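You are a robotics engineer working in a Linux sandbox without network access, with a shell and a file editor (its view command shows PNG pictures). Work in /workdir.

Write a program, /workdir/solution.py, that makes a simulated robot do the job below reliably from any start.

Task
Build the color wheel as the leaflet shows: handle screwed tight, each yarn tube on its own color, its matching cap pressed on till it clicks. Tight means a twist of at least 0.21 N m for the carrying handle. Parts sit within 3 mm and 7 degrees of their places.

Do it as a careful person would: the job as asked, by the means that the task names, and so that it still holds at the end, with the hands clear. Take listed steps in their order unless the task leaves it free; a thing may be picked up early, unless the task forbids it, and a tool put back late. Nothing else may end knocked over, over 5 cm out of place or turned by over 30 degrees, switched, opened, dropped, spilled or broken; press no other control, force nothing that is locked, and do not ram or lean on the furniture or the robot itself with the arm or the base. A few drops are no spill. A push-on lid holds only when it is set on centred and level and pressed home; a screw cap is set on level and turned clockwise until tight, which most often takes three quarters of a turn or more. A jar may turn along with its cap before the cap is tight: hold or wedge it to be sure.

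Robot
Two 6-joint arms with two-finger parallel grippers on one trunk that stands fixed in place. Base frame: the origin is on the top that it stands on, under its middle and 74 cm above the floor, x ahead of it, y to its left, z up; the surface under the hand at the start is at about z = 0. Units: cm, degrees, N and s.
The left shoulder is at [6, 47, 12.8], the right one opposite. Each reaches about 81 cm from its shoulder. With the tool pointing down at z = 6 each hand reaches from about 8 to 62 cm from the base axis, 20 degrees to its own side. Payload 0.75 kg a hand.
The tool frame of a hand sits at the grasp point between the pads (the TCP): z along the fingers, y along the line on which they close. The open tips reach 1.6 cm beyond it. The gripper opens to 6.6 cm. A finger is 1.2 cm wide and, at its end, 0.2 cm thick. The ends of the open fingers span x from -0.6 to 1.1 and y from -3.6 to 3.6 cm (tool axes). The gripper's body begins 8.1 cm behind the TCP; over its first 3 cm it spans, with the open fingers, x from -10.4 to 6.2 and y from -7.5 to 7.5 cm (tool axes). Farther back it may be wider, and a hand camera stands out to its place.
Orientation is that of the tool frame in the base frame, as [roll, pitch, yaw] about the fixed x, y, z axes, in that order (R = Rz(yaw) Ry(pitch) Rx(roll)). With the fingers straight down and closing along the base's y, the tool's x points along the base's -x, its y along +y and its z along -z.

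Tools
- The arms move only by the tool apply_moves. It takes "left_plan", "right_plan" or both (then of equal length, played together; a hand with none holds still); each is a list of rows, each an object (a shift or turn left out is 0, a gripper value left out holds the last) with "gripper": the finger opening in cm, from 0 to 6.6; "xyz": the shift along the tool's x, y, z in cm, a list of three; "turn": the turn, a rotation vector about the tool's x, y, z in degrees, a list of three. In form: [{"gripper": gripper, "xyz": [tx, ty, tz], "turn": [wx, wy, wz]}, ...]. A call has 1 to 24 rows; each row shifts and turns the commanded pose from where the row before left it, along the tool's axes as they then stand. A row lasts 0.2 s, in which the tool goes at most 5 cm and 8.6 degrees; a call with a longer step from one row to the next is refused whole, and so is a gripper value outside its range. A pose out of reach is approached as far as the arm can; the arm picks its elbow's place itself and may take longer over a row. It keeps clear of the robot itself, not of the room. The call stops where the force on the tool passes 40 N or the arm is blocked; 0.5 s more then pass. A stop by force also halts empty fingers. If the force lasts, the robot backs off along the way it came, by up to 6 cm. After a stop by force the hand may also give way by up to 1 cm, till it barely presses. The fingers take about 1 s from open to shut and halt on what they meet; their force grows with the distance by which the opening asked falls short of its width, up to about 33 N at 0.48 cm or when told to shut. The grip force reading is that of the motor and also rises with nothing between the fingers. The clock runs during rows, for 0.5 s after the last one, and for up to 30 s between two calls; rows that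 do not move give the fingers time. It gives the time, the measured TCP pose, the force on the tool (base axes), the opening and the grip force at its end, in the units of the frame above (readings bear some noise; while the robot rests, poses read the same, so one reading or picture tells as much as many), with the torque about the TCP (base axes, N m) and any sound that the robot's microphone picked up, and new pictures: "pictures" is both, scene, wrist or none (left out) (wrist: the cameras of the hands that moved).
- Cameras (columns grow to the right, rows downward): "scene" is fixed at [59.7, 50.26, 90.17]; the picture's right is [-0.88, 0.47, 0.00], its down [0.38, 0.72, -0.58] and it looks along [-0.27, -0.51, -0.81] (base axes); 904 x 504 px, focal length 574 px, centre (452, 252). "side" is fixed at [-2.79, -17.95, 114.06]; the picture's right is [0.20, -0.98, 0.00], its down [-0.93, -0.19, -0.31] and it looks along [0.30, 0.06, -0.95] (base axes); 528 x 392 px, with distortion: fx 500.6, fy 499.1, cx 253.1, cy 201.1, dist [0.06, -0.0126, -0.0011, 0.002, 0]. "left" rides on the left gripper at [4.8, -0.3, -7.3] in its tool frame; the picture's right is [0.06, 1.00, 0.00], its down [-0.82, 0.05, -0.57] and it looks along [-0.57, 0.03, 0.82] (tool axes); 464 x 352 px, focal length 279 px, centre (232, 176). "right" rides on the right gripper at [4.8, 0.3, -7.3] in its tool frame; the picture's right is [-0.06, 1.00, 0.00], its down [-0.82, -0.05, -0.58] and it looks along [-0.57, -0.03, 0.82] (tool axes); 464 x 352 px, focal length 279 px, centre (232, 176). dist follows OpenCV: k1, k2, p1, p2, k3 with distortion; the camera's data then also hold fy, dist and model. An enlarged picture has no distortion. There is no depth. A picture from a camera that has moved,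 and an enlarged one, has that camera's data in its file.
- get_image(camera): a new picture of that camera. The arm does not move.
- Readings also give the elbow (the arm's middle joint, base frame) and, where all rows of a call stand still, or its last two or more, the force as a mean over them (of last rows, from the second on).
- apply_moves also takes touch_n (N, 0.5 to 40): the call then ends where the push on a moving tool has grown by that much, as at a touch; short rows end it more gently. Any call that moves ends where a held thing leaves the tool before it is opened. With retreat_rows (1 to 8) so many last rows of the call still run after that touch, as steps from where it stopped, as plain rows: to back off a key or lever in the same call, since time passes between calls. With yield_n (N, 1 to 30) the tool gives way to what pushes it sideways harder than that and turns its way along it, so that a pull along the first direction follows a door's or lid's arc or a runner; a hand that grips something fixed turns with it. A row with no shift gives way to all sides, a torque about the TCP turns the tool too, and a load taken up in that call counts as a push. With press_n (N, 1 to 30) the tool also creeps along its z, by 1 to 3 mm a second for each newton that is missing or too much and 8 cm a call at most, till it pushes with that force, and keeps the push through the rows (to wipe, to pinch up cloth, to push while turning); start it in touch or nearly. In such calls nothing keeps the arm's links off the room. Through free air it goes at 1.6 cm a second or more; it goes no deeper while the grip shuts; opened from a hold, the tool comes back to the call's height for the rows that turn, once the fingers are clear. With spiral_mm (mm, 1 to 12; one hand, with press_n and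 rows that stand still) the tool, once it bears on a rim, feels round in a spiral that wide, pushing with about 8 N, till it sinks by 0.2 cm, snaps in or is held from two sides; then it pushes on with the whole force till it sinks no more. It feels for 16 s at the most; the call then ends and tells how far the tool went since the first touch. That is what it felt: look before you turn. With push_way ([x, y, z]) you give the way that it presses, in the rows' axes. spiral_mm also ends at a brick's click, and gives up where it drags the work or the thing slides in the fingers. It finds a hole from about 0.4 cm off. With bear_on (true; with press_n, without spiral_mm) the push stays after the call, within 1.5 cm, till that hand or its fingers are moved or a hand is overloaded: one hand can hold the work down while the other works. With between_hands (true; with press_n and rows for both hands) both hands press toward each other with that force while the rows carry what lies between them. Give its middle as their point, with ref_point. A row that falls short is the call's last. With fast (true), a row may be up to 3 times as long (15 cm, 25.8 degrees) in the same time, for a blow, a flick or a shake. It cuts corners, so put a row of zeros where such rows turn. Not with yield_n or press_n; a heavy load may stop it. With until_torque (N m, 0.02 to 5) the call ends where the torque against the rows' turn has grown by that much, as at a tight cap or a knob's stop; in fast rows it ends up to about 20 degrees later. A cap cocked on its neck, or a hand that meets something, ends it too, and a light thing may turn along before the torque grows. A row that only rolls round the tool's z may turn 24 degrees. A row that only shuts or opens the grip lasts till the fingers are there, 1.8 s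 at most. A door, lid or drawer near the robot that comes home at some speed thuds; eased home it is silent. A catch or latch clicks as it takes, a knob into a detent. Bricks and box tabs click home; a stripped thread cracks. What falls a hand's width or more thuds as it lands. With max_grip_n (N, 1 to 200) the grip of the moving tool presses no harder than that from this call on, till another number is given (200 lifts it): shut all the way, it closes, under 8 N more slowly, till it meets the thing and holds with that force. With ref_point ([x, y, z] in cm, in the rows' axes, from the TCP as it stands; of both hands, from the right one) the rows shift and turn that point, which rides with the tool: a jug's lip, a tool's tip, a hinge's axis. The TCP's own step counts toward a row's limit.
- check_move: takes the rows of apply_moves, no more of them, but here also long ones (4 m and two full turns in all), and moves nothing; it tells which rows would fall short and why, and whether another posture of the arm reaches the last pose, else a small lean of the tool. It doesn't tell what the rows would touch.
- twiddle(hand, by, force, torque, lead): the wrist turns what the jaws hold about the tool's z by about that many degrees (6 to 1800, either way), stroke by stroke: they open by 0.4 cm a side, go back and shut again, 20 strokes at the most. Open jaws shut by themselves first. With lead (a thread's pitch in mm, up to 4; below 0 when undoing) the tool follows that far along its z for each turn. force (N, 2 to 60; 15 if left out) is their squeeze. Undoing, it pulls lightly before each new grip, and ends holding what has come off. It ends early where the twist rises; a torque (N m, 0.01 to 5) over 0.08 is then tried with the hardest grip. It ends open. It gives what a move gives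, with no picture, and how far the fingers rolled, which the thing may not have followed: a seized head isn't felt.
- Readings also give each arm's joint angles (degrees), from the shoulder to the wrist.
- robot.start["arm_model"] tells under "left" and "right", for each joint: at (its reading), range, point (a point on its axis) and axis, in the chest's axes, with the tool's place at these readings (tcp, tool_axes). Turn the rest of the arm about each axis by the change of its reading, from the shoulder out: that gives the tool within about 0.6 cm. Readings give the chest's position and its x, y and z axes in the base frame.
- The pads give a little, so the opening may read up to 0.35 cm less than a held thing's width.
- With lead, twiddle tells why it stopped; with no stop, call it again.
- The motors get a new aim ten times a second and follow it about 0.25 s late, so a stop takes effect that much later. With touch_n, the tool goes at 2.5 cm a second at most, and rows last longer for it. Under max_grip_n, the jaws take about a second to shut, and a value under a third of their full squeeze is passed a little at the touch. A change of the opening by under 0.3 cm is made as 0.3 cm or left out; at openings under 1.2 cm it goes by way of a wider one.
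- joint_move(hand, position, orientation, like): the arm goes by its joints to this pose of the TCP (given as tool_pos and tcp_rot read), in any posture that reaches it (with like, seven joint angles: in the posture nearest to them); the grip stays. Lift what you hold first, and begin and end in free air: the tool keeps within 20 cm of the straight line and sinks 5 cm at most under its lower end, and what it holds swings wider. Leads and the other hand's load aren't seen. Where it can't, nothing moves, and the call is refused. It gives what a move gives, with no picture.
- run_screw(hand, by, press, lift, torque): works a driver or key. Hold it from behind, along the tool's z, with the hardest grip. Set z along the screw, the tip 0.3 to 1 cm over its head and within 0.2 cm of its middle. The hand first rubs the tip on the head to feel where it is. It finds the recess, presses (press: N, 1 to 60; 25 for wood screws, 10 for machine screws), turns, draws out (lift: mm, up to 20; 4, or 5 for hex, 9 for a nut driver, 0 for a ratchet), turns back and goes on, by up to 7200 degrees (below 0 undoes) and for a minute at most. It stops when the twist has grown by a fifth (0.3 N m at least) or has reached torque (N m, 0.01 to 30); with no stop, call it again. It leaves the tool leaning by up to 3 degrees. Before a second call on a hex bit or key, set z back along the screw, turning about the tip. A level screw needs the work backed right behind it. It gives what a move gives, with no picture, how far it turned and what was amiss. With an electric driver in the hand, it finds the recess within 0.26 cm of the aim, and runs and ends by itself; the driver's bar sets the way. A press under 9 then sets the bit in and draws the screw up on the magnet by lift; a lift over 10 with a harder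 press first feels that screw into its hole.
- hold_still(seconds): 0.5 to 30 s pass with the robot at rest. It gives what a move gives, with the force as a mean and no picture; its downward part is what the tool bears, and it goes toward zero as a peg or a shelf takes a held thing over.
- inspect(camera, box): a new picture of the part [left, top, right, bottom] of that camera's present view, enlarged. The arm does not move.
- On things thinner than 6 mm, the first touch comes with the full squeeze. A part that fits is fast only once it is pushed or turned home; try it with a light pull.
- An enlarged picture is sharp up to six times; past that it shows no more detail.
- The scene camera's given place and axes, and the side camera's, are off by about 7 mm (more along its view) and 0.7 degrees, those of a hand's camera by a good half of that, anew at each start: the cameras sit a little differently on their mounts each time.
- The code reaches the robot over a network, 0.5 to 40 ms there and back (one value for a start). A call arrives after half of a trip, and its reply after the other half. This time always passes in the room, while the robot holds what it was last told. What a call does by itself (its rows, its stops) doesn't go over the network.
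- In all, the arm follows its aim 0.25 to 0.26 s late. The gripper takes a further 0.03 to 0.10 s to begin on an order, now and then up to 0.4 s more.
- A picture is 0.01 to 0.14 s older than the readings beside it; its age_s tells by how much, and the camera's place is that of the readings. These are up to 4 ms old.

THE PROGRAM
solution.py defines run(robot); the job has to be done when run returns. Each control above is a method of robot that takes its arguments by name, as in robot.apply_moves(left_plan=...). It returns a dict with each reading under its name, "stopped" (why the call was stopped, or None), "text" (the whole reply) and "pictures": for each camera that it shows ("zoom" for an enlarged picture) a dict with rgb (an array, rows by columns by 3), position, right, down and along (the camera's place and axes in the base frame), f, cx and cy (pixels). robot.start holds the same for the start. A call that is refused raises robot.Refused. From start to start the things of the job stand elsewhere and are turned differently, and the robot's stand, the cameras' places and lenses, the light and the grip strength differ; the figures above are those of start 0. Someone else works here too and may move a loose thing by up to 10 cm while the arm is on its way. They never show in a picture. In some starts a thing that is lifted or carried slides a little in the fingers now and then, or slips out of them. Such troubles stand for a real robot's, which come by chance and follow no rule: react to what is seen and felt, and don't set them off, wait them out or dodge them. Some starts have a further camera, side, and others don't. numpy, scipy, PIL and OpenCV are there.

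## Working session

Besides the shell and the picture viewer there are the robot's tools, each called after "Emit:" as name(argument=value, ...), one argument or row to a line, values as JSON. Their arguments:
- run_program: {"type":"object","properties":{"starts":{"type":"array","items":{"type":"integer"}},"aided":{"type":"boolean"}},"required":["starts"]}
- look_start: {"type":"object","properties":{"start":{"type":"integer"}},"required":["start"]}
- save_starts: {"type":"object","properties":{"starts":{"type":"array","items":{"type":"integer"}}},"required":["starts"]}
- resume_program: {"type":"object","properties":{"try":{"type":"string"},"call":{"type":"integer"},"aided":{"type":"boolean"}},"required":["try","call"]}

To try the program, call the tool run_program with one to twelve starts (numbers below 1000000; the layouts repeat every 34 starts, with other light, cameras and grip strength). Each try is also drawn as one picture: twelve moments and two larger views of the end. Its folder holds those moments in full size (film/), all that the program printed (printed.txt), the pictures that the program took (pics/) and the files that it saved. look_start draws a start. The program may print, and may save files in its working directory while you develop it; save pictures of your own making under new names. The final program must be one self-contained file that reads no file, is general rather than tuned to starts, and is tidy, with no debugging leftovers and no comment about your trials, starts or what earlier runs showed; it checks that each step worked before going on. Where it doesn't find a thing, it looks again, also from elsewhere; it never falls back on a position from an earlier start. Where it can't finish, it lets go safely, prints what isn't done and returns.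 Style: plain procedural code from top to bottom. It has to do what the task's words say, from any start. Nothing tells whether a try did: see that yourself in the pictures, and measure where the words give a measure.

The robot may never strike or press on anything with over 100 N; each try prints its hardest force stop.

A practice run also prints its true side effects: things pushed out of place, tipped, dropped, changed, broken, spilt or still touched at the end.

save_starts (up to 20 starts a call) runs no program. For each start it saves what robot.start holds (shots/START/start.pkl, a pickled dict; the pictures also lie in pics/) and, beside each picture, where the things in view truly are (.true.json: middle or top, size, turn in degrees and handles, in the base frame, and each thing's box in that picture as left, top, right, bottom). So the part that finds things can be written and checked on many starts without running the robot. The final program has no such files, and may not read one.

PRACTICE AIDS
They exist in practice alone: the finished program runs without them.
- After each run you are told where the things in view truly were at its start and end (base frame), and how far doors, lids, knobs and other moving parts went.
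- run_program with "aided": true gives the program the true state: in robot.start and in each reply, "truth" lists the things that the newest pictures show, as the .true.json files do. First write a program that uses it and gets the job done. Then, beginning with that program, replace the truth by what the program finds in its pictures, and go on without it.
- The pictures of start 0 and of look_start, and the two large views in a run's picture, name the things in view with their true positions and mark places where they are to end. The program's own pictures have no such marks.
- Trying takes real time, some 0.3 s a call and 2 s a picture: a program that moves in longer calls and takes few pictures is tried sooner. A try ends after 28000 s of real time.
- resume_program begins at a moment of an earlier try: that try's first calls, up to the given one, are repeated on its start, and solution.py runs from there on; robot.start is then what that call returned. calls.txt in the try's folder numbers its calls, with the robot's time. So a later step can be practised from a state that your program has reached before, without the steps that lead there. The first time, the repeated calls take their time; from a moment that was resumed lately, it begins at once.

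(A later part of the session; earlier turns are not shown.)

```bash
cd /workdir; ls; ls src dev runs; wc -l src/*; cat src/10_geom.py
```

```text
dev
pics
runs
shots
solution.py
src
start0
view
dev:
__pycache__
build.py
cal0.pkl
cal1.py
cal2.py
cal3.py
cal4.py
common.py
f1.py
f2.py
fr.py
j1.py
kin0.py
l1.py
lib.py
m.py
pnp0.py
sh.py
t1.py
v1.py
v2.pkl
v2.py
v3.py
v4.py
vis.py
xp.py

runs:
003_start4
004_start4
005_start10
005_start23
005_start4
005_start8
006_start4
007_start6
008_start6
009_start6
010_start6
011_start6
012_start6
013_start6
014_start6
015_start6
016_start6
017_start6
018_start40
018_start6

src:
10_geom.py
20_motion.py
30_camera.py
40_wheel.py
50_parts.py
  140 src/10_geom.py
  186 src/20_motion.py
  122 src/30_camera.py
  128 src/40_wheel.py
  186 src/50_parts.py
  762 total
import math
from types import SimpleNamespace as Record

import cv2
import numpy as np
from scipy.optimize import least_squares
from scipy.signal import fftconvolve
from scipy.spatial.transform import Rotation

# ---------------------------------------------------------------- the robot (cm, degrees)

SHOULDER = {'left': np.array([6, 47, 12.8]), 'right': np.array([6, -47, 12.8])}
JOINT_SIGN = {'left': np.array([-1, 1, 1, -1, 1, -1.]), 'right': np.ones(6)}
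UPPER_ARM, FOREARM, HAND, ELBOW_BEND = 30.585, 30.0, 19.972, 11.227
JOINT_LOW = np.array([-175, -104, 2, -175, -105, -175.])
JOINT_HIGH = np.array([175, 70, 178, 175, 126, 175.])
PARKED = np.array([0, -35, 100, 0, 100, 0.])
OPEN = 6.6
UP = np.array([0, 0, 1.])


class Trouble(Exception):
    """A step went wrong in a way that a fresh attempt may mend."""


# ---------------------------------------------------------------- geometry

def rot_y(angle):
    c, s = math.cos(math.radians(angle)), math.sin(math.radians(angle))
    return np.array([[c, 0, s], [0, 1, 0], [-s, 0, c]])


def rot_z(angle):
    c, s = math.cos(math.radians(angle)), math.sin(math.radians(angle))
    return np.array([[c, -s, 0], [s, c, 0], [0, 0, 1]])


def turn_matrix(vector):
    return cv2.Rodrigues(np.radians(np.asarray(vector, float)))[0]


def turn_vector(matrix):
    return Rotation.from_matrix(matrix).as_rotvec(degrees=True)


def wrap(angle, period=360):
    return (angle + period / 2) % period - period / 2


def norm(v):
    return float(np.linalg.norm(v))


def unit(v):
    return v / np.maximum(np.linalg.norm(v, axis=-1, keepdims=True), 1e-9)


def heading(v):
    return math.degrees(math.atan2(v[1], v[0]))


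def direction(angle):
    return rot_z(angle)[:, 0]


def angle_between(a, b):
    return math.degrees(math.acos(np.clip(unit(a) @ unit(b), -1, 1)))


def turn_onto(a, b):
    """The shortest rotation that takes direction a to direction b."""
    axis = np.cross(a, b)
    if norm(axis) < 1e-9:
        axis = np.cross(a, [0.3, 0.8, 0.5])
    return turn_matrix(unit(axis) * angle_between(a, b))


def at_height(point, z):
    return np.array([point[0], point[1], z], float)


# ---------------------------------------------------------------- kinematics

def skeleton(q):
    """Elbow, wrist, TCP (from the shoulder) and tool axes at joint angles q."""
    waist = rot_z(q[0])
    elbow = UPPER_ARM * waist @ rot_y(q[1] + ELBOW_BEND)[:, 2]
    fore = waist @ rot_y(q[1] + q[2])
    wrist = elbow + FOREARM * fore[:, 2]
    axes = fore @ rot_z(q[3]) @ rot_y(q[4]) @ rot_z(q[5])
    return elbow, wrist, wrist + HAND * axes[:, 2], axes


def forward(shoulder, q):
    _, _, tcp, axes = skeleton(q)
    return shoulder + tcp, axes


def inverse(shoulder, p, axes, near=None):
    """Joint angles for a tool pose, or None; the wrist bends downward unless near says otherwise."""
    w = p - HAND * axes[:, 2] - shoulder
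    d = norm(w)
    if not 8 < d < UPPER_ARM + FOREARM - 0.01:
        return None
    line = math.degrees(math.atan2(math.hypot(w[0], w[1]), w[2]))
    upper = line - math.degrees(math.acos((UPPER_ARM ** 2 + d * d - FOREARM ** 2) / (2 * UPPER_ARM * d)))
    fore = line + math.degrees(math.acos((FOREARM ** 2 + d * d - UPPER_ARM ** 2) / (2 * FOREARM * d)))
    m = (rot_z(heading(w)) @ rot_y(fore)).T @ axes
    q = np.array([heading(w), upper - ELBOW_BEND, fore - upper + ELBOW_BEND, heading(m[:, 2]),
                  math.degrees(math.acos(min(1, max(-1, m[2, 2])))), heading([-m[2, 0], m[2, 1]])])
    if near is None:
        return q
    flipped = np.array([*q[:3], q[3] + 180, -q[4], q[5] + 180])
    q, flipped = near + wrap(q - near), near + wrap(flipped - near)
    return q if np.abs(q - near).sum() <= np.abs(flipped - near).sum() else flipped


def comfortable(q, margin=6):
    """Whether a posture keeps away from the joint limits and from a straight elbow or wrist."""
    return (q is not None and bool(np.all(q > JOINT_LOW + margin) and np.all(q < JOINT_HIGH - margin))
            and q[2] > 30 + margin and q[4] > 12 + margin and abs(q[3]) < 110)


def tool_down(yaw, lean=0.0):
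    """Tool axes with the camera toward the heading yaw; a lean tips the hand's body that way too."""
    return rot_z(yaw) @ rot_y(lean) @ np.diag([1., -1, -1])


def weight_torques(q):
    """What the arm's own weight loads each joint with (N m)."""
    elbow, wrist, _, axes = skeleton(q)
    side = rot_z(q[0])[:, 1]
    fore = (wrist - elbow) / FOREARM
    hinge = axes @ rot_z(-q[5])[:, 1]
    moment = 0.35 * 3 * axes[:, 2] + 0.6 * (11 * axes[:, 2] - 2.5 * axes[:, 0])
    about_elbow = moment + 1.41 * FOREARM * fore
    about_shoulder = about_elbow + 2.24 * elbow
    pull = [0.0981 * np.array([-m[1], m[0], 0]) for m in (about_shoulder, about_elbow, moment)]
    return np.array([0, pull[0] @ side, pull[1] @ side, pull[2] @ fore, pull[2] @ hinge, 0])
```

```bash
cd /workdir; cat src/20_motion.py; cat solution.py; cat dev/j1.py
```

```text
# ---------------------------------------------------------------- moving an arm
#
# An arm's record holds its motor readings (motors), the pose last commanded (aim) and its
# calibration (error); q, p and axes are the true joint angles and tool pose that follow.

ERROR_SPREAD = np.array([1.0, 1.0, 1.0, 2.0, 2.0, 2.0,      # joint zeros
                         0.25, 0.25, 0.15,                  # shoulder
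                         0.4, 0.4, 0.4, 0.35, 0.35, 0.2,    # camera place and turn
                         0.01])                             # focal length


def new_arm(robot, name):
    arm = Record(robot=robot, name=name, error=np.zeros(len(ERROR_SPREAD)), side=np.zeros(6),
                 bias=np.zeros((3, 6)), held=None, other=None)
    take_readings(arm, robot.start)
    arm.aim = arm.motors - sag(arm.motors)
    return arm


def shoulder_of(arm):
    return SHOULDER[arm.name] + arm.error[6:9]


def joints_for(arm, p, axes, near=None):
    return inverse(shoulder_of(arm), p, axes, near)


def pose_at(arm, q):
    return forward(shoulder_of(arm), q)


def take_readings(arm, reply):
    key = arm.name + '_'
    joints = np.delete(np.array(reply[key + 'joint angles'], float), 2) * JOINT_SIGN[arm.name]
    axes = Rotation.from_euler('xyz', reply[key + 'tcp_rot'], degrees=True).as_matrix()
    finer = inverse(SHOULDER[arm.name], np.array(reply[key + 'tool_pos']), axes, joints)
    arm.motors = finer if finer is not None and np.abs(finer - joints).max() < 1 else joints
    arm.width = reply[key + 'gripper_width']
    arm.force = np.array(reply.get(key + 'mean force', reply[key + 'contact_force']), float)
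    arm.torque = np.array(reply[key + 'wrist_torque'], float)
    update_pose(arm)


def update_pose(arm):
    arm.q = arm.motors + arm.error[:6]
    arm.p, arm.axes = pose_at(arm, arm.q)


def sag(q):
    return weight_torques(q) * [0, 0.135, 0.15, 0.8, 0.2, 0]


def dead_band(q):
    return np.array([0.17, 0.1, 0.45, 0.13, 0.15, 0.33]) + np.abs(weight_torques(q)) * [0, 0.075, 0, 0, 0, 0]


def lose_aim(arm):
    """After the robot has changed its own aim, take it to be where the arm rests."""
    arm.aim = arm.motors - sag(arm.motors)
    arm.side = np.zeros(6)
    arm.bias[:] = 0


def play(arm, rows, **options):
    reply = arm.robot.apply_moves(**{arm.name + '_plan': rows}, **options)
    take_readings(arm, reply)
    take_readings(arm.other, reply)
    return reply


def rows_to(arm, aims):
    """Rows that lead the commanded pose through these motor angles."""
    rows = []
    p, axes = forward(0, arm.aim)
    for aim in aims:
        p1, axes1 = forward(0, aim)
        rows.append({'xyz': (axes.T @ (p1 - p)).tolist(), 'turn': turn_vector(axes.T @ axes1).tolist()})
        p, axes = p1, axes1
    return rows


def aims_for(arm, goals):
    """Motor aims that bring the joints to these angles in spite of their weight and friction."""
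    aims, last = [], arm.motors
    for goal in goals:
        moving = np.abs(goal - last) > 0.05
        arm.side = np.where(moving, np.sign(goal - last), arm.side)
        last = np.where(moving, goal, last)
        bias = arm.bias[arm.side.astype(int), np.arange(6)]
        aims.append(goal - sag(goal) + arm.side * dead_band(goal) + bias)
    return aims


def learn_lag(arm, goal, gain):
    miss = np.clip(goal - arm.motors, -1, 1) * gain
    arm.bias += 0.5 * miss
    arm.bias[arm.side.astype(int), np.arange(6)] += 0.5 * miss


def pace(path, step, turn):
    """Points along a joint path, at most step cm and turn degrees apart and closer at both ends."""
    poses = [forward(0, q) for q in path]
    cost = [max(norm(b[0] - a[0]) / step, norm(turn_vector(a[1].T @ b[1])) / turn, 1e-6)
            for a, b in zip(poses, poses[1:])]
    along = np.concatenate([[0], np.cumsum(cost)])
    if along[-1] <= 0.4:
        return [path[-1]]
    count = max(2, math.ceil(along[-1] + 1.1))
    weights = np.ones(count)
    weights[0], weights[-1] = 0.55, 0.35
    marks = np.cumsum(weights) / weights.sum() * along[-1]
    path = np.array(path)
    return list(np.stack([np.interp(marks, along, path[:, j]) for j in range(6)], 1))


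def follow(arm, path, step=3.0, turn=6.0, grip=None, rest=0, free=True, **options):
    """Run along a path of true joint angles and return the last reply."""
    goals = [q - arm.error[:6] for q in pace([arm.q] + list(path), step, turn)]
    aims = aims_for(arm, goals)
    aims += [aims[-1]] * rest
    rows = rows_to(arm, aims)
    while any(norm(r['xyz']) > 4.95 or norm(r['turn']) > 8.5 for r in rows) and (
            'touch_n' in options or any(norm(r['xyz']) > 14 or norm(r['turn']) > 25 for r in rows)):
        aims = [a for pair in zip([arm.aim] + aims, aims) for a in ((pair[0] + pair[1]) / 2, pair[1])]
        rows = rows_to(arm, aims)
    if grip is not None:
        rows[0]['gripper'] = grip
    for first in range(0, len(rows), 24):
        some = rows[first:first + 24]
        fast = {'fast': True} if any(norm(r['xyz']) > 4.95 or norm(r['turn']) > 8.5 for r in some) else {}
        reply = play(arm, some, **fast, **options)
        if reply['stopped']:
            lose_aim(arm)
            return reply
        arm.aim = aims[first + len(some) - 1]
    if free:
        learn_lag(arm, goals[-1], 0.5)
    return reply


def straight_path(arm, p, axes, start=None):
    """Joint angles along the straight line to a pose, or None where it leaves the arm's reach."""
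    q = arm.q if start is None else start
    p0, axes0 = pose_at(arm, q)
    turn = turn_vector(axes0.T @ axes)
    count = max(1, math.ceil(norm(p - p0) / 1.5), math.ceil(norm(turn) / 6))
    path = []
    for t in np.arange(1, count + 1) / count:
        q = joints_for(arm, p0 + t * (p - p0), axes0 @ turn_matrix(t * turn), q)
        if q is None or np.any(q < JOINT_LOW + 2) or np.any(q > JOINT_HIGH - 2):
            return None
        path.append(q)
    return path


def glide(arm, p, axes=None, **options):
    path = straight_path(arm, p, arm.axes if axes is None else axes)
    if path is None:
        raise Trouble(f'the {arm.name} arm does not reach {np.round(p, 1)}')
    return follow(arm, path, **options)


def settle(arm, p, axes, within=0.06, tip=0.0, tries=5):
    """Correct the pose until the point tip cm beyond the TCP is that near its place."""
    goal = joints_for(arm, p, axes, arm.q)
    if goal is None:
        raise Trouble(f'the {arm.name} arm does not reach {np.round(p, 1)}')
    goal = goal - arm.error[:6]
    for attempt in range(tries + 1):
        miss = p - arm.p + tip * (axes[:, 2] - arm.axes[:, 2])
        miss = norm(miss * [1, 1, 0.5])
        if attempt == tries or (miss < within and norm(turn_vector(axes.T @ arm.axes)) < 0.5 + 4 * within):
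            return miss
        aims = aims_for(arm, [goal])
        if play(arm, rows_to(arm, aims) + [{}])['stopped']:
            lose_aim(arm)
            raise Trouble(f'the {arm.name} hand met something')
        arm.aim = aims[-1]
        learn_lag(arm, goal, 0.9)


def set_grip(arm, width, force=None):
    options = {} if force is None else {'max_grip_n': force}
    return play(arm, [{'gripper': width}], **options)

import sys; sys.path.insert(0,'/workdir/dev')
from xp import *
def run(robot):
    arms=[new_arm(robot,h) for h in ('left','right')]; arms[0].other,arms[1].other=arms[1],arms[0]
    for a,p,y in zip(arms,([30,10,24.],[36,-20,24.]),(170,100)): jm(a,joints_for(a,np.array(p),tool_down(y,10)))
    log=[]
    def step(d,n=1,rest=0):
        plans={}
        for a in arms:
            aims=[a.aim+d*(k+1)/n for k in range(n)]; plans[a.name+'_plan']=rows_to(a,aims)+[{}]*rest; a.aim=aims[-1]
        r=robot.apply_moves(**plans)
        for a in arms: take_readings(a,r)
        log.append((d,n,rest,[(a.aim.copy(),a.motors.copy()) for a in arms]))
    u=np.array([1,1,-1,1,1,1.])
    for sgn in (1,-1):
        step(sgn*u*3,2)
        for size,cnt in ((0.1,8),(0.25,6),(0.5,4),(1,2)):
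            for k in range(cnt): step(sgn*u*size)
        step(0*u); step(0*u,1,4)
        for k in range(12): step(-sgn*u*0.25)
        for k in range(3): step(-sgn*u*2,1,1)
        for k in range(2): step(sgn*u*2,4,1)
    pickle.dump(log,open('log.pkl','wb'))
from vis import *
import glob
for f in sorted(glob.glob('../runs/018*/log.pkl'))[1:]:
    log=pickle.load(open(f,'rb')); print(f)
    for d,n,rest,x in log[:46]:
        print(f'{d[0]:5.2f} {n} {rest}',*[' '.join(f'{v:5.2f}' for v in (m-a-sag(m))*[1,1,-1,1,1,1])+' |' for a,m in x])
    print(x[0][1],x[1][1],dead_band(x[0][1]),dead_band(x[1][1]))
```

```bash
cd /workdir; cat src/30_camera.py src/40_wheel.py
```

```text
# ---------------------------------------------------------------- pictures

COLORS = ('red', 'orange', 'yellow', 'green', 'blue', 'purple')    # clockwise round the wheel
HUES = np.array([357, 26, 50, 133, 222, 275.])
HUE_WIDTHS = np.array([17, 13, 13, 40, 26, 28.])
CAMERA_PLACE = {'left': np.array([4.75, -0.285, -7.25]), 'right': np.array([4.75, 0.285, -7.25])}
CAMERA_AXES = {'left': rot_z(176.55) @ rot_y(35.1) @ rot_z(-90), 'right': rot_z(-176.55) @ rot_y(35.1) @ rot_z(-90)}


def as_view(picture):
    axes = np.stack([picture['right'], picture['down'], picture['along']], 1)
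    return Record(rgb=picture['rgb'], place=np.array(picture['position'], float), axes=axes, f=picture['f'],
                  centre=np.array([picture['cx'], picture['cy']]), hand=None, balance=np.ones(3),
                  hsv=None, smooth=None, labels=None, free=None, likeness={})


def hand_camera(name, error, q):
    """Place and axes of a hand's camera at the true joint angles q."""
    p, axes = forward(SHOULDER[name] + error[6:9], q)
    return p + axes @ (CAMERA_PLACE[name] + error[9:12]), axes @ turn_matrix(error[12:15]) @ CAMERA_AXES[name]


def apply_calibration(view, error):
    q = view.motors + error[:6]
    view.place, view.axes = hand_camera(view.hand, error, q)
    view.tool = forward(SHOULDER[view.hand] + error[6:9], q)
    view.f = view.given_f * (1 + error[15])


def hand_view(arm, picture):
    view = as_view(picture)
    axes = Rotation.from_matrix(view.axes @ CAMERA_AXES[arm.name].T).as_matrix()
    motors = inverse(SHOULDER[arm.name], view.place - axes @ CAMERA_PLACE[arm.name], axes, arm.motors)
    view.motors = arm.motors if motors is None else motors
    view.hand, view.given_f, view.width = arm.name, view.f, arm.width
    apply_calibration(view, arm.error)
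    return view


def look(arm):
    return hand_view(arm, arm.robot.get_image(camera=arm.name)['pictures'][arm.name])


def project(view, points):
    local = (np.asarray(points, float) - view.place) @ view.axes
    return view.centre + view.f * local[..., :2] / np.maximum(local[..., 2:], 0.5)


def rays(view, pixels):
    flat = (np.asarray(pixels, float) - view.centre) / view.f
    return unit(np.concatenate([flat, np.ones_like(flat[..., :1])], -1) @ view.axes.T)


def on_level(view, pixels, z):
    d = rays(view, pixels)
    return view.place + d * (z - view.place[2]) / np.minimum(d[..., 2:], -0.02)


def in_picture(view, pixels, border=2):
    return np.all((pixels > border) & (pixels < np.array(view.rgb.shape[1::-1]) - border), -1)


def sample(image, pixels, nearest=False, outside=None):
    grid = np.clip(pixels - 0.5, -1e4, 1e4).astype(np.float32).reshape(len(pixels), -1, 2)
    border = {'borderMode': cv2.BORDER_REPLICATE} if outside is None else {'borderValue': outside}
    values = cv2.remap(image, grid, None, cv2.INTER_NEAREST if nearest else cv2.INTER_LINEAR, **border)
    return values.reshape(pixels.shape[:-1] + image.shape[2:])


def level_grid(centre, half, cell, z):
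    """Points of a level square; rows run along x and columns along y."""
    steps = np.arange(-round(half / cell), round(half / cell) + 1) * cell
    x, y = np.meshgrid(centre[0] + steps, centre[1] + steps, indexing='ij')
    return np.stack([x, y, np.full_like(x, z)], -1)


def hsv_of(view):
    if view.hsv is None:
        view.hsv = cv2.cvtColor((view.rgb * view.balance / 255).astype(np.float32), cv2.COLOR_RGB2HSV)
    return view.hsv


def smoothed(view):
    if view.smooth is None:
        view.smooth = cv2.GaussianBlur(np.sqrt(view.rgb.astype(np.float32) / 255), (0, 0), 0.7) * 1.5
    return view.smooth


def color_labels(view):
    """For each pixel the number of the wheel color that it shows, or -1."""
    if view.labels is None:
        hsv = hsv_of(view)
        table = np.abs(wrap(np.arange(361)[:, None] - HUES)).argmin(1).astype(np.int16)
        view.labels = table[hsv[..., 0].astype(int)]
        view.labels[(hsv[..., 1] < 0.36) | (hsv[..., 2] < 0.15)] = -1
    return view.labels


def image_normals(view, points, tangents, outward):
    """Pixels of edge points and the unit normals of the edges there, on the outward side."""
    pixels = project(view, points)
    t = unit(project(view, points + 0.01 * tangents) - pixels)
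    normals = np.stack([t[:, 1], -t[:, 0]], 1)
    side = ((project(view, points + 0.01 * outward) - pixels) * normals).sum(1)
    return pixels, normals * np.where(side < 0, -1, 1)[:, None]


def strongest_rise(image, pixels, normals, reach):
    """Where the image rises most along each normal, and by how much per pixel."""
    steps = np.arange(-reach - 1, reach + 1.01, 0.5)
    profile = sample(image, pixels[:, None] + steps[None, :, None] * normals[:, None])
    rise = profile[:, 2:] - profile[:, :-2]
    best = rise[:, 1:-1].argmax(1) + 1
    before, peak, after = (rise[np.arange(len(pixels)), best + k] for k in (-1, 0, 1))
    shift = np.clip(0.5 * (before - after) / np.minimum(before - 2 * peak + after, -1e-6), -1, 1)
    return pixels + (steps[1:-1][best] + 0.5 * shift)[:, None] * normals, peak


def moved_view(view, change):
    return Record(**{**vars(view), 'place': view.place + change[:3], 'axes': turn_matrix(change[3:]) @ view.axes})


# ---------------------------------------------------------------- the wheel base
#
# The wheel's pose is its middle (x, y) and the heading of its red sector.

WHEEL_RADIUS, WHEEL_TOP, RING_CIRCLE = 10.5, 1.0, 6.2
POST_TOP, STUD_TOP = 7.1, 8.5


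def wheel_pattern():
    """Points on the sectors' edges, with the outward normal and the sector's number."""
    rows = []
    for k in range(6):
        for angle in np.linspace(-26, 26, 14):
            rows.append([*10.27 * direction(angle - 60 * k), *direction(angle - 60 * k), k])
        for angle in np.linspace(-22, 22, 6):
            rows.append([*3.59 * direction(angle - 60 * k), *-direction(angle - 60 * k), k])
        for side in (-1, 1):
            line = rot_z(side * 28.75 - 60 * k)
            rows += [[*r * line[:, 0], *side * line[:, 1], k] for r in np.linspace(4, 9.9, 10)]
    rows = np.array(rows)
    return rows[:, :3], rows[:, 3:6], rows[:, 6].astype(int)


SECTOR_POINTS, SECTOR_NORMALS, SECTOR_NUMBERS = wheel_pattern()


def on_wheel(wheel, points, z=WHEEL_TOP):
    return np.asarray(points) @ rot_z(wheel[2]).T + at_height(wheel, z)


def spot_wheel(view, around, half):
    """The wheel's rough pose from the run of its colors, and the share of it that showed."""
    cell = 0.35
    grid = level_grid(around, half + WHEEL_RADIUS, cell, WHEEL_TOP)
    labels = sample(color_labels(view), project(view, grid), nearest=True, outside=-1)
    phase = np.where(labels >= 0, np.exp(1j * np.radians(60 * labels)), 0)
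    disc = level_grid((0, 0), WHEEL_RADIUS, cell, 0)
    r = np.hypot(disc[..., 0], disc[..., 1])
    template = np.exp(1j * np.arctan2(disc[..., 1], disc[..., 0])) * ((r > 3.6) & (r < 10.3))
    match = fftconvolve(phase, template[::-1, ::-1], 'same') / np.abs(template).sum()
    best = np.unravel_index(np.abs(match).argmax(), match.shape)
    return np.array([*grid[best][:2], np.degrees(np.angle(match[best]))]), abs(match[best])


def sector_edges(view, wheel, reach):
    """Sector edges found near where the pose puts them: pattern points, pixels and normals."""
    outward = SECTOR_NORMALS @ rot_z(wheel[2]).T
    pixels, normals = image_normals(view, on_wheel(wheel, SECTOR_POINTS), np.cross(outward, UP), outward)
    whiteness = cv2.GaussianBlur(view.rgb.min(2).astype(np.float32), (0, 0), 0.6)
    found, rise = strongest_rise(whiteness, pixels, normals, reach)
    inside = sample(color_labels(view), found - 2.5 * normals, nearest=True, outside=-1)
    good = in_picture(view, found, 4) & (rise > 10) & (inside == SECTOR_NUMBERS)
    return SECTOR_POINTS[good], found[good], normals[good]


def edge_misses(view, wheel, edges):
    points, found, normals = edges
    return ((project(view, on_wheel(wheel, points)) - found) * normals).sum(1)


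def match_pattern(view, around):
    """Sector edges and the wheel's rough pose in a view whose own pose is still uncertain."""
    wheel, share = spot_wheel(view, around, 12)
    if share < 0.3:
        return None
    for reach in (10, 6, 3, 2):
        edges = sector_edges(view, wheel, reach)
        if len(edges[0]) < 90:
            return None
        fit = least_squares(lambda x: edge_misses(moved_view(view, x), wheel, edges), np.zeros(6),
                            loss='cauchy', f_scale=reach / 8, max_nfev=12)
        view = moved_view(view, fit.x)
    return (edges, wheel) if np.median(np.abs(fit.fun)) < 0.6 else None


def solve_calibration(arms, sightings, wheel):
    """Fit both arms' errors and the wheel's pose to all sightings; gives each one's median miss."""
    size = len(ERROR_SPREAD)

    def misses(x):
        errors = {arm.name: x[k * size:(k + 1) * size] * ERROR_SPREAD for k, arm in enumerate(arms)}
        for view, _ in sightings:
            apply_calibration(view, errors[view.hand])
        return [edge_misses(view, x[-3:], edges) for view, edges in sightings]

    def residuals(x):
        return np.concatenate([np.concatenate(misses(x)) / 0.9, x[:-3]])

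    x = np.concatenate([arm.error / ERROR_SPREAD for arm in arms] + [wheel])
    x = least_squares(residuals, x, max_nfev=8).x
    x = least_squares(residuals, x, loss='soft_l1', f_scale=1.0, max_nfev=12).x
    for k, arm in enumerate(arms):
        arm.error = x[k * size:(k + 1) * size] * ERROR_SPREAD
        update_pose(arm)
    return x[-3:], [np.median(np.abs(m)) for m in misses(x)]


def telling_postures(arm, wheel, count, allowed, seed):
    """Postures that look at the wheel and together tell most about the arm's errors."""
    rng = np.random.default_rng(seed)
    middle = at_height(wheel, WHEEL_TOP)
    marks = middle + 10 * np.array([direction(a) for a in range(0, 360, 60)])
    options = []
    for _ in range(4000):
        gaze = rot_z(rng.uniform(-180, 180)) @ rot_y(180 + rng.uniform(0, 45)) @ rot_z(rng.uniform(-180, 180))
        axes = gaze @ rot_y(35)
        place = middle - 2 * gaze[:, 0] - rng.uniform(24, 34) * gaze[:, 2]
        q = joints_for(arm, place - axes @ CAMERA_PLACE[arm.name], axes)
        if comfortable(q) and abs(q[5]) < 150 and allowed(q):
            options.append(q)
            if len(options) == 70:
                break

    def seen(q, error):
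        place, axes = hand_camera(arm.name, error, q + error[:6])
        local = (marks - place) @ axes
        return (280 * (1 + error[15]) * local[:, :2] / local[:, 2:]).ravel()

    slopes = [np.stack([seen(q, e) - seen(q, 0 * e) for e in np.diag(ERROR_SPREAD)], 1) / 0.4 for q in options]
    known, chosen = np.eye(len(ERROR_SPREAD)), []
    while options and len(chosen) < count:
        best = int(np.argmax([np.linalg.slogdet(known + s.T @ s)[1] for s in slopes]))
        slope = slopes.pop(best)
        known += slope.T @ slope
        chosen.append(options.pop(best))
    return sorted(chosen, key=lambda q: q[5])
```

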